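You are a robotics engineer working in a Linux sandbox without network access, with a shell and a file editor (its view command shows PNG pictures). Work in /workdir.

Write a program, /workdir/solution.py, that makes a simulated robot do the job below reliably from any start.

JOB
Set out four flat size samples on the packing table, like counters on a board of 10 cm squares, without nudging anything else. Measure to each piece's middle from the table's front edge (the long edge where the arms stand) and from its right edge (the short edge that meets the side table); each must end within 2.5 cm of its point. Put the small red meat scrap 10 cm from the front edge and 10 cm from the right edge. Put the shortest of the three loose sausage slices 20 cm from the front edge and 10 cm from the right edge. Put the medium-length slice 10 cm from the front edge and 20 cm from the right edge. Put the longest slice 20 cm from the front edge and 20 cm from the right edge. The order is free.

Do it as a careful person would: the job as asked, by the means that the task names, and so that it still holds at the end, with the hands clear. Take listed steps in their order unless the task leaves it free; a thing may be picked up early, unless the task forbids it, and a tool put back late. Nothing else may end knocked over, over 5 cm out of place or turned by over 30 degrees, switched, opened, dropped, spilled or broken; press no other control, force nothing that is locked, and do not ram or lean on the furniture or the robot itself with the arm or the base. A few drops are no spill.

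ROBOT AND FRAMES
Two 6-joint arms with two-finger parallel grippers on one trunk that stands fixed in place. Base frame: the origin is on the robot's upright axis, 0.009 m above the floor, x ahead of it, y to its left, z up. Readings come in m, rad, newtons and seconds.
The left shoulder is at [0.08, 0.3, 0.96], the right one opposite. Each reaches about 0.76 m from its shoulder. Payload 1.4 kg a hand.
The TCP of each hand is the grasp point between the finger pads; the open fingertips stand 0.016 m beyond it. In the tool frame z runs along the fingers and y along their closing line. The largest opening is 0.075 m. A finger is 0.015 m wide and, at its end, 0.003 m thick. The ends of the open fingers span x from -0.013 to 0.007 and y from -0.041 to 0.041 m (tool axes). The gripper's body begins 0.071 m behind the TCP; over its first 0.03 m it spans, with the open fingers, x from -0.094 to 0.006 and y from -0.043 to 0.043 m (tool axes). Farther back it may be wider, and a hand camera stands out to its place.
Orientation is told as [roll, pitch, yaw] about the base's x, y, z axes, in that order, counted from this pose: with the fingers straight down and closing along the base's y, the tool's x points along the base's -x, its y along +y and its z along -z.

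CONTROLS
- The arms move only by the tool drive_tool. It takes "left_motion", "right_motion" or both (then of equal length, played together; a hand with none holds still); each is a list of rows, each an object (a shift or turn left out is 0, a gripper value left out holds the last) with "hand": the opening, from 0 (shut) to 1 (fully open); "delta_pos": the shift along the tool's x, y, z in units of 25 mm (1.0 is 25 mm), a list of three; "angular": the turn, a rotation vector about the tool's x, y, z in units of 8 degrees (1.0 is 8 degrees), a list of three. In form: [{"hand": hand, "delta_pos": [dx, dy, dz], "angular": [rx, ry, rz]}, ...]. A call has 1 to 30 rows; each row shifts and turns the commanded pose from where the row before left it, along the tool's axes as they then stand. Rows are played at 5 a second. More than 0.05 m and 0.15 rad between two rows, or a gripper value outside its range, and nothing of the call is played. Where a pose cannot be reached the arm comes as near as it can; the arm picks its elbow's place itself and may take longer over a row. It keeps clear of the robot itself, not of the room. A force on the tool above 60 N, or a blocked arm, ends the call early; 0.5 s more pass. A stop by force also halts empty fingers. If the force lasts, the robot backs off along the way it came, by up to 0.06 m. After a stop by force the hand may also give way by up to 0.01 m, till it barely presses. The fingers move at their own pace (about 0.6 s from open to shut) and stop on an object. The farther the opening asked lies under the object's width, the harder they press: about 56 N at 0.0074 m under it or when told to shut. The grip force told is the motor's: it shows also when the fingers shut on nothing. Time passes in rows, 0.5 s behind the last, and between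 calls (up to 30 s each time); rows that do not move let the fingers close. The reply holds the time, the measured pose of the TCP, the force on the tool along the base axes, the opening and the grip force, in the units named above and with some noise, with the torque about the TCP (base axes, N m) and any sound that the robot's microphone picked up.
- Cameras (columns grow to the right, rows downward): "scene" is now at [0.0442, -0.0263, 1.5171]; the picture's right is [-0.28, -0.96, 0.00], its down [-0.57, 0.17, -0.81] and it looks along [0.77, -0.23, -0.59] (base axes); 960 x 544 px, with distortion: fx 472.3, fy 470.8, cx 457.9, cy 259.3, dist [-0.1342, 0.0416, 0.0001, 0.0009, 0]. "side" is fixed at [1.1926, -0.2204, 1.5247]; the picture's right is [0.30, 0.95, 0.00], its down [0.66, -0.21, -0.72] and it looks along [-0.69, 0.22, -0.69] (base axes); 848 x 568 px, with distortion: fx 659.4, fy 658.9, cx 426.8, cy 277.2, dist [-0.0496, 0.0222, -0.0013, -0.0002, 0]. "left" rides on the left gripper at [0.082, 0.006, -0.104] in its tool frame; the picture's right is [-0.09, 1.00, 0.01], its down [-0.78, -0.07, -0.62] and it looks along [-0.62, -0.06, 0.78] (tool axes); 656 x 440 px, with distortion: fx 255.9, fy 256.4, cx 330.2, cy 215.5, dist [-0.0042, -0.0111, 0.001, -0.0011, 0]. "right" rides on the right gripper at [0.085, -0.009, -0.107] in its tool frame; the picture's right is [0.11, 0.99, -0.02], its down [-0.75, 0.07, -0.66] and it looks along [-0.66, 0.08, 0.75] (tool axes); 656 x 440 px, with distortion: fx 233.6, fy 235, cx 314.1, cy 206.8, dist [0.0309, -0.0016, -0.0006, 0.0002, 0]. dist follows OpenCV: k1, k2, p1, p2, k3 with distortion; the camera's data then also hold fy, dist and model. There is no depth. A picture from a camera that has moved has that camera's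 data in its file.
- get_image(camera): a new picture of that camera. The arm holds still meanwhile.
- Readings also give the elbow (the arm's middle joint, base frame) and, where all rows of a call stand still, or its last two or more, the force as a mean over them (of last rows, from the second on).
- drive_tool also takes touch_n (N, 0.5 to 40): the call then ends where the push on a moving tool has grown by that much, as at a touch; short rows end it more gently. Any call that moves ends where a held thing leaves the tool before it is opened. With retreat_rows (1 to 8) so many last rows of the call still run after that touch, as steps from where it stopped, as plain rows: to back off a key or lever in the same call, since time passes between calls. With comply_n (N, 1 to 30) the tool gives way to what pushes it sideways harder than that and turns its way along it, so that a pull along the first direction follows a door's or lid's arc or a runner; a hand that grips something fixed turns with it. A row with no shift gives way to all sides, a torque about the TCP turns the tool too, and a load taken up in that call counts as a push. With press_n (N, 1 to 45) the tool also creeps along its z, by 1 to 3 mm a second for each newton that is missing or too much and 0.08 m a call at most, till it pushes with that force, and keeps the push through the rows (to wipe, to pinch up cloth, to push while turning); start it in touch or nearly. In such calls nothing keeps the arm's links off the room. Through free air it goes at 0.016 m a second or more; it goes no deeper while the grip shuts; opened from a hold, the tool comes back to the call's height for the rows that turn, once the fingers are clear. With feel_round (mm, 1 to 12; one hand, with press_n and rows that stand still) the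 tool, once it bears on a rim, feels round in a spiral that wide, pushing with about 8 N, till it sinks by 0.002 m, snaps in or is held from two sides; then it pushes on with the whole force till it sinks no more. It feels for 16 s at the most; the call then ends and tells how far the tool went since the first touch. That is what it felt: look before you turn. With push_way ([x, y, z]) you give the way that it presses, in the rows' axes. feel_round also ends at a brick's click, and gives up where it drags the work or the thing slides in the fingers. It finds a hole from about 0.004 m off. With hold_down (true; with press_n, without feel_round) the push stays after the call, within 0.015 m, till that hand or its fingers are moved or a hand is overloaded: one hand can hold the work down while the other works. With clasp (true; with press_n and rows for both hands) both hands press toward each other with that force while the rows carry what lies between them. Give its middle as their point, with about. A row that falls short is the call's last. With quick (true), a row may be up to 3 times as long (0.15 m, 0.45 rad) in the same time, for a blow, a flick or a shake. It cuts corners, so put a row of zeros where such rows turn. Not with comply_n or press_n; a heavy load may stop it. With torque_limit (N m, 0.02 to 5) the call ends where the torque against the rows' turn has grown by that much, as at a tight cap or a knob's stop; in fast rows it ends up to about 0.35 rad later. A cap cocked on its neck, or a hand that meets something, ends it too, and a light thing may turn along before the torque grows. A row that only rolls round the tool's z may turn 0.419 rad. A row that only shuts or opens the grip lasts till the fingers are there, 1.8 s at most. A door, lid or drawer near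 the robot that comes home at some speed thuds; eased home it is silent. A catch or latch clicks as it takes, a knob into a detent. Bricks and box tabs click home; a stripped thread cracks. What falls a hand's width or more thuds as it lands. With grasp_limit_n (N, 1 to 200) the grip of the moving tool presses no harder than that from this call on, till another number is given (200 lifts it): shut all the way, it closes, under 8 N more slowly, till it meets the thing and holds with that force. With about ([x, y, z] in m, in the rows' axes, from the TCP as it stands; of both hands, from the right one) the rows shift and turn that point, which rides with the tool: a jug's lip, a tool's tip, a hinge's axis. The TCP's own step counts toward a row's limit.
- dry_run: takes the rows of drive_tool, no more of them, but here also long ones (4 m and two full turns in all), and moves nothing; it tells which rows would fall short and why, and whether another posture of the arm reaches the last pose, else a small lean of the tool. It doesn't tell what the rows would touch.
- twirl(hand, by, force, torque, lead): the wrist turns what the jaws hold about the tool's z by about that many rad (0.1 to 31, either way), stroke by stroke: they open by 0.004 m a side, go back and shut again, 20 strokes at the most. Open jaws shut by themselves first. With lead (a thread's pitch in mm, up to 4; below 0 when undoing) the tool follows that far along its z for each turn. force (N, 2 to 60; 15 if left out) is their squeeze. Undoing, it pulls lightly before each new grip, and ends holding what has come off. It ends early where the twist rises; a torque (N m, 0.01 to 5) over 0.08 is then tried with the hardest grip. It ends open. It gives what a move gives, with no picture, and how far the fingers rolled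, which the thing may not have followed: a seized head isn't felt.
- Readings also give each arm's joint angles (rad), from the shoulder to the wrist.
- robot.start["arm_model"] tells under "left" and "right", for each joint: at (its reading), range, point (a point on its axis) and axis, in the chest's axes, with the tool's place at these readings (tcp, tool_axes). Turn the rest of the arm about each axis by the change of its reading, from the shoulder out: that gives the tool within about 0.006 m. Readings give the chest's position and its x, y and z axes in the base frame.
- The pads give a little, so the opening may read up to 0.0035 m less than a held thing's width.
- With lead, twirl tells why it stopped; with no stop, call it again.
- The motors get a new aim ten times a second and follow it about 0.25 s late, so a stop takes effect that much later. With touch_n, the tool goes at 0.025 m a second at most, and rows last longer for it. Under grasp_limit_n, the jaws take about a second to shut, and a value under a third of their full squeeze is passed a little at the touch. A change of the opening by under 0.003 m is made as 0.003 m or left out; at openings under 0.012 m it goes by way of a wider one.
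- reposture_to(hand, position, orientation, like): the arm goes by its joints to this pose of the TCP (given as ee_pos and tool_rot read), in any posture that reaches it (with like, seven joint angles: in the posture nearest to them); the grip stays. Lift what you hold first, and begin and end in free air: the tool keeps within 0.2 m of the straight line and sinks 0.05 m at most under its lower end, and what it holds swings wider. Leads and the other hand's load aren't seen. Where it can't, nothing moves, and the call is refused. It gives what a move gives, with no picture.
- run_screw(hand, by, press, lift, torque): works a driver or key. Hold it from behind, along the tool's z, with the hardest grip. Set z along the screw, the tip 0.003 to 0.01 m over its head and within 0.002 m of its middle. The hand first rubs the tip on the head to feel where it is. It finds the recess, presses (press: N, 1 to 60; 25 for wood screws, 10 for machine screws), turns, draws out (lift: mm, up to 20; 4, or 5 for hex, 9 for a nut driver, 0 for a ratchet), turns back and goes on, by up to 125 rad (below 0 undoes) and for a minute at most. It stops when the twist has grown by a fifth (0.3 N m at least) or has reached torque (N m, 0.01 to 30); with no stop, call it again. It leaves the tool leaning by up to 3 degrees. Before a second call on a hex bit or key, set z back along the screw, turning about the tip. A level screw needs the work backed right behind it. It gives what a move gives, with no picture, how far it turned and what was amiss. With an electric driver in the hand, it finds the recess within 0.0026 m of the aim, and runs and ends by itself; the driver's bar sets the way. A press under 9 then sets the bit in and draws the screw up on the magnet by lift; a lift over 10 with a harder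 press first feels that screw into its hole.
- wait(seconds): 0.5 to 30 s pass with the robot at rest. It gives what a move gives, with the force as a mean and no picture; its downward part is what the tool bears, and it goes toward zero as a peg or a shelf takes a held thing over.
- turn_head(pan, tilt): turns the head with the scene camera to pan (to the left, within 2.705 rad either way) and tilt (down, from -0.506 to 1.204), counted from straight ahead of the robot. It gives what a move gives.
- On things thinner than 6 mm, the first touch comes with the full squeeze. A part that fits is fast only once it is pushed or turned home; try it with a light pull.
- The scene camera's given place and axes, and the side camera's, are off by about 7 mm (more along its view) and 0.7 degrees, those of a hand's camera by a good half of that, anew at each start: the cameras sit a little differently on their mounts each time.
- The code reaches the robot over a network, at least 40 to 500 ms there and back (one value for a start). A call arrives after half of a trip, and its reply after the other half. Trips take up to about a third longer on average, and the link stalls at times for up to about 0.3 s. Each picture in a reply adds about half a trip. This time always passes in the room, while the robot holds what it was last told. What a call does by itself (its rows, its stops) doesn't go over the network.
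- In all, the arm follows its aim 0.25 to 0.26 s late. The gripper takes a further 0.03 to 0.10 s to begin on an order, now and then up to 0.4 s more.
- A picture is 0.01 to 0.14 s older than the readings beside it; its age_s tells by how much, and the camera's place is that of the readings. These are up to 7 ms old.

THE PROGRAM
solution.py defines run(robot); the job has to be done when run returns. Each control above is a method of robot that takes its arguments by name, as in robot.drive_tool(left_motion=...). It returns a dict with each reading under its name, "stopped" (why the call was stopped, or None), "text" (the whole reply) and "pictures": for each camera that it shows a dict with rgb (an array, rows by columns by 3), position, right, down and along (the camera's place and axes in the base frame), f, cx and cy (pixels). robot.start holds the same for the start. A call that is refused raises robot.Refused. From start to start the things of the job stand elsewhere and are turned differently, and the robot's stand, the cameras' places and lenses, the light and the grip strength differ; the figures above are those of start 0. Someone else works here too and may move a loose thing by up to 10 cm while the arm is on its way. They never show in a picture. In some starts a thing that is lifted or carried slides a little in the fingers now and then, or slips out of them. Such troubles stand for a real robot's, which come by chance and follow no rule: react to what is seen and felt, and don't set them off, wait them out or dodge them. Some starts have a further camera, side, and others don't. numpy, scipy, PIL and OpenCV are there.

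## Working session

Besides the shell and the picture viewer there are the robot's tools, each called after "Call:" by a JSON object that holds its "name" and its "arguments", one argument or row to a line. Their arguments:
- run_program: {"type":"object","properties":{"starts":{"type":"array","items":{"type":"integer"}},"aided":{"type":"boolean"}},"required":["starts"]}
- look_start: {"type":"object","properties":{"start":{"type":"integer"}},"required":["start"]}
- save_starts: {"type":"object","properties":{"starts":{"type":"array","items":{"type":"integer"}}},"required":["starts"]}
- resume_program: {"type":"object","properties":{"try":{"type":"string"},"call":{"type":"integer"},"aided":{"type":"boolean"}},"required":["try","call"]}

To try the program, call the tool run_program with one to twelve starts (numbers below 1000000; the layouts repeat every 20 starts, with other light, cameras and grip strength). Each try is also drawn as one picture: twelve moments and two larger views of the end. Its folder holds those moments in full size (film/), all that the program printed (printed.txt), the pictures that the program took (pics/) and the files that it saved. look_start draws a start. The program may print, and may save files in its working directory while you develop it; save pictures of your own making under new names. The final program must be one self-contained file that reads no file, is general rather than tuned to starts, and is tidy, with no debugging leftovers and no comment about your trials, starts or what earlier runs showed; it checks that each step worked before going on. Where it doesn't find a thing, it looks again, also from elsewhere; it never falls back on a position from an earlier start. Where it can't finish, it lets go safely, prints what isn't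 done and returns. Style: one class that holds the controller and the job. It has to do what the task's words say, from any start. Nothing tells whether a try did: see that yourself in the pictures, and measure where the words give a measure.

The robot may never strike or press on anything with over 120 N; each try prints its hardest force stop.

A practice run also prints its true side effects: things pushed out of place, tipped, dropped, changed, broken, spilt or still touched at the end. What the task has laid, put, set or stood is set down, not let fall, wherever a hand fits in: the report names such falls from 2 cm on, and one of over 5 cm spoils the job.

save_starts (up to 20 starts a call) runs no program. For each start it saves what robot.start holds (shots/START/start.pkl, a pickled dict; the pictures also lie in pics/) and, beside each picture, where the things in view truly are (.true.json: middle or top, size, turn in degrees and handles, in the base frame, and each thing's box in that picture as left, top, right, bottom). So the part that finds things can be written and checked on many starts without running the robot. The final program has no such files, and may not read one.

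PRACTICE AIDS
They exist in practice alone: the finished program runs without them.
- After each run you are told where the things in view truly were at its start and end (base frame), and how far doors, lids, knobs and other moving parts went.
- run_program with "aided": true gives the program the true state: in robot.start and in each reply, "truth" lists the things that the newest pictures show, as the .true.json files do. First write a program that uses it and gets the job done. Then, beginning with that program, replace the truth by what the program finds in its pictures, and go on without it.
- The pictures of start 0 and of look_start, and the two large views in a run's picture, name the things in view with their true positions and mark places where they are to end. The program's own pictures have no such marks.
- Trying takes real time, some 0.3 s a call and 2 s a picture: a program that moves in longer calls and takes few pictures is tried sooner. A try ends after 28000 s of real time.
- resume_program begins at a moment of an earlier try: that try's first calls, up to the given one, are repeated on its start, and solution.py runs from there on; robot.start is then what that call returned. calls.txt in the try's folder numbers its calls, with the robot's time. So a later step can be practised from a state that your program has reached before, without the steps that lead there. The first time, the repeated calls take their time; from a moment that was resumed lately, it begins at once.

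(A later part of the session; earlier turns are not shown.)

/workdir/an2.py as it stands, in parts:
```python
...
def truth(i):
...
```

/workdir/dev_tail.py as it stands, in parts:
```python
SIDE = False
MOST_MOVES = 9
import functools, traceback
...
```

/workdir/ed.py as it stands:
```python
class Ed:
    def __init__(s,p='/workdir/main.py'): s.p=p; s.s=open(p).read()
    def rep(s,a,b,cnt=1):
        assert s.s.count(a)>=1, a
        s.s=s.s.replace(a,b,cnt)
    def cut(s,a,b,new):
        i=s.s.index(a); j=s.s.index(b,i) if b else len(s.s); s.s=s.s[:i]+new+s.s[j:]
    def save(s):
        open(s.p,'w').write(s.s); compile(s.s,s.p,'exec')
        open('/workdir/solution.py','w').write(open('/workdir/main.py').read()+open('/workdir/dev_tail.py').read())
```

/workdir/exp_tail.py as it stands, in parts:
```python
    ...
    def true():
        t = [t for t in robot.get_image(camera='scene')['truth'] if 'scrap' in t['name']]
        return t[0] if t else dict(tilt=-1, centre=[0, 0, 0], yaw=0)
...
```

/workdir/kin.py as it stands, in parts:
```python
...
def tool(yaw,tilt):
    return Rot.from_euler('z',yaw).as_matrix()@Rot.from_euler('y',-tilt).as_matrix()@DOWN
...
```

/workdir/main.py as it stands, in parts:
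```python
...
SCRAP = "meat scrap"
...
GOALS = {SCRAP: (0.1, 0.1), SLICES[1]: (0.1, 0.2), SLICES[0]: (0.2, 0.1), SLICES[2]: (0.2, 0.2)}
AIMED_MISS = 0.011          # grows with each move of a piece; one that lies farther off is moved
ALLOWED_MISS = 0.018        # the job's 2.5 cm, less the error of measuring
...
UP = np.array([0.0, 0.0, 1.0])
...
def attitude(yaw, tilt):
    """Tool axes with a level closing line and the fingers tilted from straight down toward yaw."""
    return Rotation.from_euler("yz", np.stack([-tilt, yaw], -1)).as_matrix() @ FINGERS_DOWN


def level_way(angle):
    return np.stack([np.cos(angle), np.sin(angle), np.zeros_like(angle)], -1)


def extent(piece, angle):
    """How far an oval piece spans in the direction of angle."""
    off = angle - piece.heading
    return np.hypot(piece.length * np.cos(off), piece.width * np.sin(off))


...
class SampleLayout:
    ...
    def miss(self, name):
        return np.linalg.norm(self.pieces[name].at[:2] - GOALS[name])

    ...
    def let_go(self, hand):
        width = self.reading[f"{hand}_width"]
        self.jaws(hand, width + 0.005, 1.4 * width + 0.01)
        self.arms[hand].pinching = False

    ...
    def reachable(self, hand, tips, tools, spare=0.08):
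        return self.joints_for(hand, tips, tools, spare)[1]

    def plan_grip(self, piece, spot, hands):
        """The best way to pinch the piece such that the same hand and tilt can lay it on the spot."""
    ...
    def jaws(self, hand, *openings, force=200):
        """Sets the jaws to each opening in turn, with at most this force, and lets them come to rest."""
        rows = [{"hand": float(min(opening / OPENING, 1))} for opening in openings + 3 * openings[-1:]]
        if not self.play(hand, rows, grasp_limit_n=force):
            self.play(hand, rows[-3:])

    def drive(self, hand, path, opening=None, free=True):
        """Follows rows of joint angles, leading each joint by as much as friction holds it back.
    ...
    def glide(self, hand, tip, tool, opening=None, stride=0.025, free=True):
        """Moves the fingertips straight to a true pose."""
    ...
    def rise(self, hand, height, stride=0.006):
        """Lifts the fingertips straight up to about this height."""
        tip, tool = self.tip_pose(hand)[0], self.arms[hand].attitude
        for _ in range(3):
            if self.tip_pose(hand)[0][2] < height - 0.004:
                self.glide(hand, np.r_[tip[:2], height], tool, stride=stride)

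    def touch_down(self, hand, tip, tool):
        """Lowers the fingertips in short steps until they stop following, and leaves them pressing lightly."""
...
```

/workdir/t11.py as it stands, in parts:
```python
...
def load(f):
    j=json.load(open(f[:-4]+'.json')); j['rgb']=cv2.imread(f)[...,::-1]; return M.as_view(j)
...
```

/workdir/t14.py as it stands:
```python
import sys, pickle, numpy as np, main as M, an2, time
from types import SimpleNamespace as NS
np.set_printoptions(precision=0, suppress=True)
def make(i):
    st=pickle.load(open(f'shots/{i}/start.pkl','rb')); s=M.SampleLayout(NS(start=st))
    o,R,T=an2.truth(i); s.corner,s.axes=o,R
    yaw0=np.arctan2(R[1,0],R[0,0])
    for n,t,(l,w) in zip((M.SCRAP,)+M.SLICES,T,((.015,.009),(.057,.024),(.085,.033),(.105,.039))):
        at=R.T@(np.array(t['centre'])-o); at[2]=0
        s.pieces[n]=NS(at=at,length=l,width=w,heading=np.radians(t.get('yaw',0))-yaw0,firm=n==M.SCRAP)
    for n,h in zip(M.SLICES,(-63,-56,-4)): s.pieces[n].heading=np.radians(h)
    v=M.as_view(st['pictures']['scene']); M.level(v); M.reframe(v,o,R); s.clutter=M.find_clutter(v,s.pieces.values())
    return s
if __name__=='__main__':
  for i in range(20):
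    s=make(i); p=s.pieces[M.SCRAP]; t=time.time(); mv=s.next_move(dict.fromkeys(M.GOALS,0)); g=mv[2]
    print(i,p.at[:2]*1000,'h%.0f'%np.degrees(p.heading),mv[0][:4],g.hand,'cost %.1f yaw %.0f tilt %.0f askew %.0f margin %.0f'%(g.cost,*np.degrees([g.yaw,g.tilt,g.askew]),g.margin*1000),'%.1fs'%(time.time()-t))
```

View /tmp/m.png

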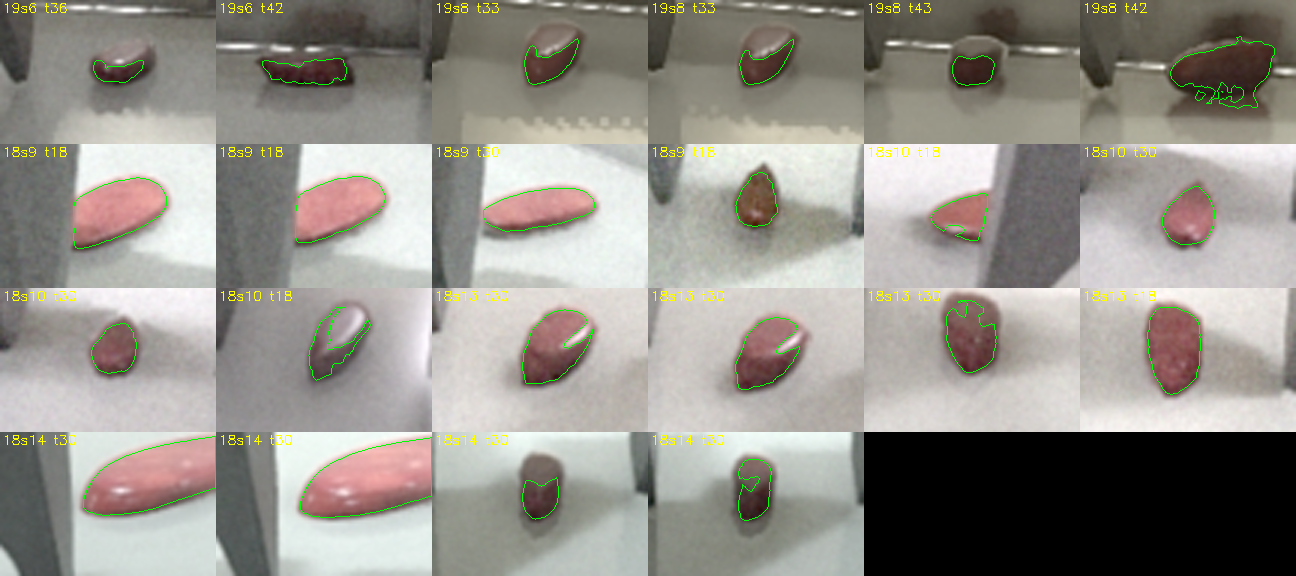

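```bash
cd /workdir && cat > moves.py <<'EOF'
# one line a move
import sys,re,glob
only=[a[1:] for a in sys.argv[1:] if a.startswith('-')]
for d in [a for a in sys.argv[1:] if not a.startswith('-')]:
    txt=open(d+'/debug.txt').read(); parts=re.split(r'\n(?= *[\d.]+ #\d+ survey)',txt)
    def pcs(p): return {m[1][:3]:(float(m[2]),float(m[3]),int(m[4]),int(m[5]),int(m[6])) for m in re.finditer(r'(shortest|medium|longest|meat) \w+ \[ *([-\d.]+) +([-\d.]+) *\] (\d+)x(\d+) h(-?\d+)',p)}
    for p,q in zip(parts,parts[1:]):
        P,Q=pcs(p),pcs(q); G=re.findall(r'plan_grip (\w+) cost (\S+) yaw (\S+) tilt (\d+) open (\d+) tip \[ *([-\d.]+) +([-\d.]+).*to \[ *([\d.]+) +([\d.]+)',p)
        if not G or not P: continue
        g=G[-1]; n=min(P,key=lambda k:abs(P[k][0]-float(g[5]))+abs(P[k][1]-float(g[6]))); a=P[n]; b=Q.get(n)
        pre=re.split(r'plan_release',p)[0]; J=re.findall(r'jaws .* w (\S+) f (\S+)',pre); H=re.findall(r'check_hold ([\d.]+) (\S+) end (\S+)',p); E=re.findall(r"!! (\w+) \w+\('(.{0,28})",p)
        if 'bad' in only and not E or 'mea' in only and n!='mea' or 'sl' in only and n=='mea': continue
        print('s'+d.split('start')[1],'t'+p.split()[0].split('.')[0],n,g[0][0],'(%.0f,%.0f) %dx%d'%a[:4],'y%s t%s a%d'%(g[2],g[3],(a[4]-int(g[2])+90)%180-90),'td%d'%re.split(' jaws ',p)[0].count('touch_down'),J and '/'.join(J[-1])+'x%d'%len(J),' '.join('%.1f/%s,%s'%(float(h[0])*1000,h[1],h[2].replace('nan','')) for h in H),b and '-> (%.0f,%.0f) %dx%d'%b[:4],*(E[:1] and E[0]))
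EOF
python3 moves.py runs/019*; python3 - <<'EOF'
import an2
print({an2.truth(i)[2][0]['tilt'] for i in range(40)})
EOF
```

```text
s1 t14 mea r (92,244) 14x9 y55 t12 a2 td1 8.5/6.2x2 8.5/5.8, 8.5/5.9, -> (95,101) 13x9
s1 t55 med r (275,184) 85x33 y-25 t42 a-28 td1 26.5/0.0x1 26.5/0.2,-3 26.3/0.2,3 -> (101,196) 90x29
s1 t97 sho r (275,75) 55x23 y-35 t42 a-30 td1 16.8/0.4x1 16.7/0.9,-3 16.7/0.4,-4 -> (199,97) 58x21
s1 t141 lon r (257,294) 105x39 y5 t36 a-10 td1 29.5/0.7x1 29.5/1.0,-6 29.5/0.6,-5 -> (200,201) 109x38
s2 t16 mea r (231,93) 16x8 y-20 t12 a0 td2 8.5/5.3x2 8.5/5.3, 8.5/5.6, -> (99,102) 17x8
s2 t73 med r (280,188) 86x34 y-40 t30 a-13 td1 26.5/0.4x1 26.5/0.4,-4 26.5/0.1,-5 -> (93,199) 88x32
s2 t126 sho r (279,76) 56x24 y-50 t27 a-15 td1 17.7/0.4x1 17.7/0.2,-4 17.7/0.4,-3 -> (196,99) 58x22
s2 t176 lon r (261,299) 106x40 y-5 t27 a0 td1 29.8/0.8x1 29.8/0.1,-6 29.8/0.7,-5 -> (196,199) 110x38
s3 t13 mea r (122,28) 15x12 y20 t6 a5 td1 8.8/4.6x4 8.8/4.0, 8.8/3.7, -> (106,99) 15x11
s3 t59 med r (279,187) 88x33 y-40 t36 a-13 td1 23.8/0.4x1 25.8/0.1,7 25.8/0.7,3 -> (104,197) 90x32
s3 t108 sho r (279,77) 55x24 y-50 t39 a-15 td1 16.7/0.8x1  -> (273,81) 57x22 check_hold it is not between the finger
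s3 t148 sho r (273,81) 57x22 y-40 t33 a-6 td1 17.0/0.4x1 17.0/0.2,-3 17.0/0.2,-2 -> (201,99) 59x21
s3 t190 lon r (260,297) 106x39 y-5 t27 a-1 td1 30.9/1.0x1 30.9/0.1,-6 30.9/0.2,-6 -> (201,199) 108x39
s4 t15 mea r (63,27) 16x9 y15 t6 a1 td1 9.0/3.3x2 9.0/3.0, 9.0/3.1, -> (99,100) 16x9
s4 t52 med r (278,186) 85x33 y-25 t39 a-28 td1 26.0/0.4x1 26.0/0.4,-4 -> (257,179) 89x29 check_hold it is not between the finger
s4 t98 med r (257,179) 89x29 y-25 t33 a-10 td1 22.2/0.6x1 22.2/0.0,-5 22.2/0.0,-5 -> (94,196) 89x29
s4 t142 sho r (277,76) 55x22 y-40 t39 a-25 td1 16.5/1.4x1 16.3/0.1,0 16.3/0.3,6 -> (199,100) 59x19
s4 t185 lon r (259,295) 105x39 y0 t36 a-5 td1 28.8/1.1x1 29.0/0.4,-8 29.0/0.0,-8 -> (198,200) 109x37
s5 t14 mea r (214,208) 14x8 y-15 t9 a2 td1 8.8/4.8x2 8.8/4.9, 8.8/4.7, -> (97,102) 14x8
s5 t54 med r (277,186) 87x34 y-40 t30 a-13 td1 26.8/0.0x1 27.2/0.2,-11 27.2/0.1,-6 -> (98,197) 90x33
s5 t99 sho r (275,75) 57x25 y-50 t30 a-15 td1 18.0/0.4x1 18.0/0.4,7 18.0/0.5,7 -> (200,100) 60x22
s5 t144 lon r (258,296) 108x40 y-5 t24 a-1 td1 32.0/0.3x1 32.0/0.2,-3 32.0/0.2,-3 -> (198,201) 109x40
s6 t17 mea r (178,39) 12x11 y-85 t36 a-30 td1 13.0/0.2x9  -> (182,22) 15x9
s6 t74 mea r (182,22) 15x9 y-85 t42 a70 td1 16.9/7.5x2 16.9/6.9, -> (119,71) 14x9 check_hold it is not between the finger
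s6 t128 mea r (119,71) 14x9 y-10 t6 a0 td1 9.0/4.2x2 9.0/3.6, 9.0/3.5, -> (99,100) 14x8
s6 t172 med r (273,182) 83x32 y-30 t39 a-23 td1 25.3/0.4x1 25.3/0.6,9 25.3/0.4,5 -> (100,193) 84x31
s6 t222 sho r (272,75) 52x23 y-40 t39 a-25 td1 17.6/0.8x1 17.6/0.5,1 17.6/0.2,2 -> (199,96) 55x21
s6 t268 lon r (253,290) 103x38 y5 t33 a-10 td1 28.1/1.1x1 28.0/0.1,-15 -> (250,289) 105x37 check_hold it is not between the finger
s6 t319 lon r (250,289) 105x37 y0 t33 a1 td1 26.3/1.3x1 26.2/0.5,-6 26.2/0.7,-5 -> (203,202) 109x35
s7 t14 mea r (25,138) 14x9 y0 t6 a-82 td1 15.8/8.2x2 15.8/7.4, 15.8/7.5, -> (100,103) 14x9
s7 t48 med r (282,189) 88x34 y-40 t30 a-13 td1 27.8/0.0x1 27.8/0.1,-11 -> (276,188) 91x32 check_hold it is not between the finger
s7 t91 med r (276,188) 91x32 y-35 t27 a-2 td1 24.4/0.0x1 24.4/0.2,-4 24.4/0.2,-3 -> (94,198) 92x31
s7 t131 sho r (281,77) 58x24 y-50 t27 a-15 td1 18.7/0.1x1 18.7/0.5,-0 18.7/0.3,1 -> (197,99) 60x22
s7 t174 lon r (263,301) 109x40 y-5 t27 a0 td1 31.9/1.0x1 31.8/0.4,-5 31.8/0.2,-4 -> (197,199) 111x40
s8 t14 mea r (138,27) 15x9 y-85 t33 a3 td2 12.6/0.1x8  -> (139,17) 16x9
s8 t73 mea r (139,17) 16x9 y-90 t42 a13 td1 15.7/0.1x7  -> (166,15) 14x8
s8 t124 mea r (166,15) 14x8 y-90 t42 a-75 td1 16.4/7.3x2 16.4/7.1, 16.4/6.7, -> (104,97) 14x7
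s8 t176 med r (275,184) 84x33 y-40 t33 a-13 td1 26.9/0.0x1 24.1/0.4,-2 -> (255,180) 90x29 check_hold it is not between the finger
s8 t233 med r (255,180) 90x29 y-30 t24 a-8 td1 22.7/0.3x1 22.7/0.4,-0 22.7/0.4,-0 -> (99,200) 91x29
s8 t283 sho r (272,74) 55x23 y-50 t30 a-16 td1 17.1/0.5x1 17.1/0.4,0 17.1/0.4,1 -> (202,100) 59x21
s8 t333 lon r (255,292) 105x38 y-5 t30 a0 td1 28.7/1.7x1 28.3/0.7,-7 28.3/0.7,-7 -> (197,207) 109x37
{0}
```

```bash
cd /workdir && cat runs/01[5-9]*/drive.txt | grep -v '\[\]$' | sed -E "s/.* \[(['\"])/\1/; s/[0-9.]+/N/g" | sort | uniq -c | sort -rn | cut -c1-260 | head -20; python3 - <<'EOF'
import glob,re,numpy as np
for f in sorted(glob.glob('runs/019*/drive.txt')):
    F=np.array([eval(re.findall(r'\[[^\]]*\]',l)[2]) for l in open(f)]); print(f[5:16],np.abs(F).max(0),end='; ')
EOF
```

```text
     11 'stopped in row N (right hand): the held thing left the tool; the commanded pose is now the measured one']
      1 'stopped in row N (left hand): the held thing left the tool; the commanded pose is now the measured one']
019_start1/ [16.1  5.5  6.8]; 019_start2/ [15.   3.9  7.3]; 019_start3/ [14.3  4.8  6.2]; 019_start4/ [15.8  5.3  7.7]; 019_start5/ [14.2  4.4  7.8]; 019_start6/ [15.9  6.5  7.3]; 019_start7/ [15.2  6.1  7.4]; 019_start8/ [13.3  6.7  7.3]; 
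```

View /workdir/runs/019_start8/film.png

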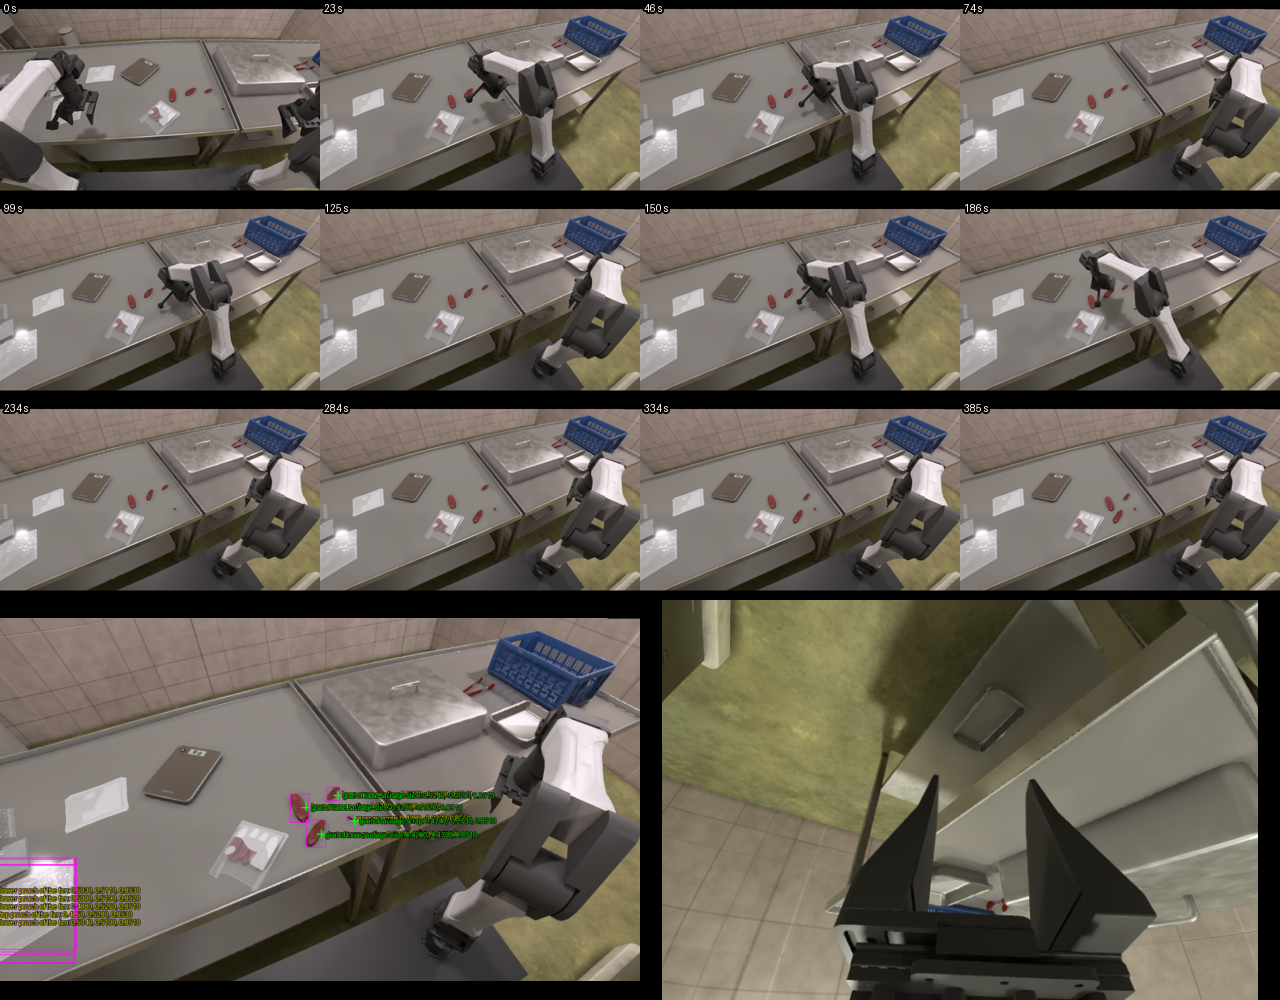

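```bash
cd /workdir && python3 - <<'EOF'
import an2,json,numpy as np
np.set_printoptions(precision=0,suppress=True)
for i in (0,3,8,14):
    o,R,T=an2.truth(i); seen=set()
    for c in ['scene','side','right','left']:
        try:t=json.load(open(f'/workdir/shots/{i}/pics/000_{c}.true.json'))
        except FileNotFoundError: continue
        for th in t['things']:
            p=R.T@(np.array(th.get('centre',th.get('top')))-o)
            if (p[1]<0 or 'scale' in th['name']) and th['name'] not in seen and p[1]>-0.5:
                seen.add(th['name']); print(i,th['name'],p*1000,th.get('size'),th.get('yaw'),th.get('foot_top_z') and (np.array(th['foot_top_z'])-o[2])*1000)
EOF
```

```text
(no output)
```

```bash
cd /workdir && rm -f e.py && python3 - <<'EOF'
from ed import Ed
e=Ed()
e.rep('''    From low down the top of a slice mirrors the room, so only its near outline counts.''','''    From low down the top of a piece mirrors the room, so only its near outline counts.''')
e.rep('''        return (piece.at, patch.at) if abs(extent(patch, toward + np.pi / 2) - piece.length) < 0.012 else None
''','''        way, slant = level_way(toward), np.linalg.norm((eye - patch.at)[:2]) / eye[2]
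        depth = np.hypot(extent(piece, toward) + 0.002, slant * SCRAP_HEIGHT) / 2
        lost = max(depth - ((patch.cells - patch.at[:2]) @ way[:2]).max(), 0)
        alike = abs(extent(patch, toward + np.pi / 2) - piece.length) < 0.012
        return (piece.at, patch.at - lost * way) if alike else None
''')
e.rep('PIECE_HEIGHT = 0.009\n','PIECE_HEIGHT, SCRAP_HEIGHT = 0.009, 0.005\n')
e.save()
EOF
cat t11.py; cat runs/019_start8/pics/034_right.json | head -c 600; sed -n 18,24p runs/019_start8/calls.txt | cut -c1-200
```

```text
# t11.py RUN hand n n ... : rectified hand pictures with the patches found
import sys, glob, json, cv2, numpy as np, pickle
import main as M, an2
np.set_printoptions(precision=1, suppress=True)
d=sys.argv[1]; st=int(d.split('start')[1]); hand=sys.argv[2]
o,R,T=an2.truth(st%20)
def load(f):
    j=json.load(open(f[:-4]+'.json')); j['rgb']=cv2.imread(f)[...,::-1]; return M.as_view(j)
ims=[]
for n in sys.argv[3:]:
    v=load(glob.glob(d+f'/pics/{int(n):03d}_*.png')[0])
    nn,l=M.line_planes(v); tw=M.square_up(nn,l,np.tile(R,(len(l),1,1)),(9,9,9))
    pivot=v.place+v.axes@[0,-0.03,0.14]
    v.axes=tw@v.axes; v.place=pivot+tw@(v.place-pivot)
    M.reframe(v,o+[0,0,0.008],R)
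    P=M.red_patches(v,M.OUTLINE_HEIGHT)
    pts=M.grid(M.OUTLINE_HEIGHT*M.UP,np.eye(3),M.MAP_SPAN,M.MAP_SPAN)
    im=np.nan_to_num(M.sample(v,v.rgb,pts)).astype(np.uint8)[...,::-1].copy()
    for p in P:
        m=np.zeros(im.shape[:2],np.uint8); c=np.rint(p.cells/M.MAP_STEP).astype(int); m[c[:,0],c[:,1]]=1
        cv2.drawContours(im,cv2.findContours(m,cv2.RETR_EXTERNAL,cv2.CHAIN_APPROX_NONE)[0],-1,(0,255,0),1)
        print(n,p.at[:2]*1000,'%.0fx%.0f red %.2f'%(p.length*1000,p.width*1000,p.redness))
    im=im[:420,:420][::-1,::-1].copy(); cv2.putText(im,n,(5,25),0,0.8,(0,255,255),2); ims.append(im)
cv2.imwrite('/tmp/m.png',np.hstack(ims))
{"position": [0.4385, -0.2118, 0.9107], "right": [0.9836, 0.1474, -0.1032], "down": [0.1478, -0.3347, 0.9307], "along": [0.1027, -0.9307, -0.3511], "f": 290.1, "cx": 323.3, "cy": 217.8, "fy": 290.3, "dist": [0.0212, -0.0254, -0.0012, -0.0003, 0], "model": "radial", "age_s": 0.101}18 30.9 s drive_tool
19 32.8 s drive_tool
20 34.0 s drive_tool
21 35.3 s wait
22 35.7 s get_image
23 37.4 s drive_tool
24 38.4 s drive_tool
```

```bash
cd /workdir && python3 - <<'EOF'
from ed import Ed
e=Ed()
e.rep('''PINCHES = ''','''FLAT_GRIP = (0.0056, 0.012)  # between these the jaws read across a scrap that lies flat
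PINCHES = ''')
e.rep('''        self.clutter = None

''','''        self.clutter = None
        self.maybe_on_edge = set()

''')
e.rep('''        due = [name for name in GOALS if name in self.pieces
               and self.miss(name) > min(AIMED_MISS + 0.001 * tries[name], ALLOWED_MISS)]
''','''        due = [name for name in GOALS if name in self.pieces
               and (self.miss(name) > min(AIMED_MISS + 0.001 * tries[name], ALLOWED_MISS)
                    or name == SCRAP and not self.scrap_flat and tries[name] < 8)]
''')
e.rep('self.maybe_on_edge = set()','self.scrap_flat = True')
e.rep('''            else:
                print(f"The {name} lies''','''            elif name == SCRAP and not self.scrap_flat:
                print(f"Not done: the {name} is at its point but may stand on its edge.")
            else:
                print(f"The {name} lies''')
e.rep('''        self.jaws(hand, min(piece.length + 0.007''','''        self.scrap_flat = False
        self.jaws(hand, min(piece.length + 0.007''')
e.rep('np.arange(0.9 * piece.width, 0.002, -0.0012)','np.arange(0.9 * piece.width, 0.0025, -0.0012)')
e.rep('''        self.touch_down(hand, release.tip, release.tool)
        self.let_go(hand)
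''','''        self.touch_down(hand, release.tip, release.tool)
        width = self.reading[f"{hand}_width"]
        self.let_go(hand)
        if piece.firm:
            self.scrap_flat = FLAT_GRIP[0] <= width <= FLAT_GRIP[1]
            if width < FLAT_GRIP[0]:    # it stands on its edge: a finger brushes it over
                self.glide(hand, release.tip + 0.012 * UP + 0.022 * release.tool[:, 1], release.tool, stride=0.004)
''')
e.rep('''    def plan_grip(self, piece, spot, hands):
        """The best way to pinch the piece such that the same hand and tilt can lay it on the spot."""''','''    def plan_grip(self, piece, spot, hands, off_middle=0.0):
        """The best way to pinch the piece such that the same hand and tilt can lay it on the spot.

        A slice whose middle is out of reach is taken near its end.
        """''')
e.rep('''        behind = 0.006 * (1 - tilt / np.radians(50))[:, None] * level_way(yaw)
        askew = (piece.heading - yaw + np.pi / 2) % np.pi - np.pi / 2
''','''        askew = (piece.heading - yaw + np.pi / 2) % np.pi - np.pi / 2
        behind = 0.0065 * (1 - tilt / np.radians(42))[:, None] * level_way(yaw) + off_middle * level_way(yaw + askew)
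''')
e.rep('''                                           margin=(opening[i] - span[i]) / 2)
        return best''','''                                           margin=(opening[i] - span[i]) / 2)
        if best is None and not piece.firm and not off_middle:
            return self.plan_grip(piece, spot, hands, 0.28 * piece.length)
        return best''')
e.save()
EOF
cat > t16.py <<'EOF'
from t14 import *
s=make(6)
for spare in (.08,.02):
  for tilt in (30,42,48,54,60,70):
    u=np.arange(.2,.5,.005); tips=np.c_[u,0*u+.1,0*u+.022]
    ok=s.reachable('right',tips,M.attitude(0*u,0*u+np.radians(tilt)),spare)
    print(spare,tilt,'x %.3f'%(u[ok].max()+s.corner[0]), 'cam %.3f'%(M.attitude(0.,np.radians(tilt))@(s.arms['right'].housing-M.TIP))[2])
EOF
python3 t16.py
```

```text
0.08 30 x 0.658 cam 0.074
0.08 42 x 0.713 cam 0.043
0.08 48 x 0.743 cam 0.027
0.08 54 x 0.768 cam 0.011
0.08 60 x 0.788 cam -0.006
0.08 70 x 0.818 cam -0.033
0.02 30 x 0.663 cam 0.074
0.02 42 x 0.718 cam 0.043
0.02 48 x 0.748 cam 0.027
0.02 54 x 0.773 cam 0.011
0.02 60 x 0.793 cam -0.006
0.02 70 x 0.823 cam -0.033
```

```bash
cd /workdir && python3 - <<'EOF'
from ed import Ed
e=Ed()
e.rep('''            self.rise(hand, 0.03)
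            self.rise(hand, 0.075, stride=0.025)
''','''            for height, stride in ((0.03, 0.006), (0.075, 0.025)):
                with suppress(Setback):
                    self.rise(hand, height, stride)
''')
e.save()
EOF
sed -i 's/^MOST_MOVES = 9/MOST_MOVES = 12/' dev_tail.py; python3 -c "
from ed import Ed
Ed().save()"
```

```text
(no output)
```

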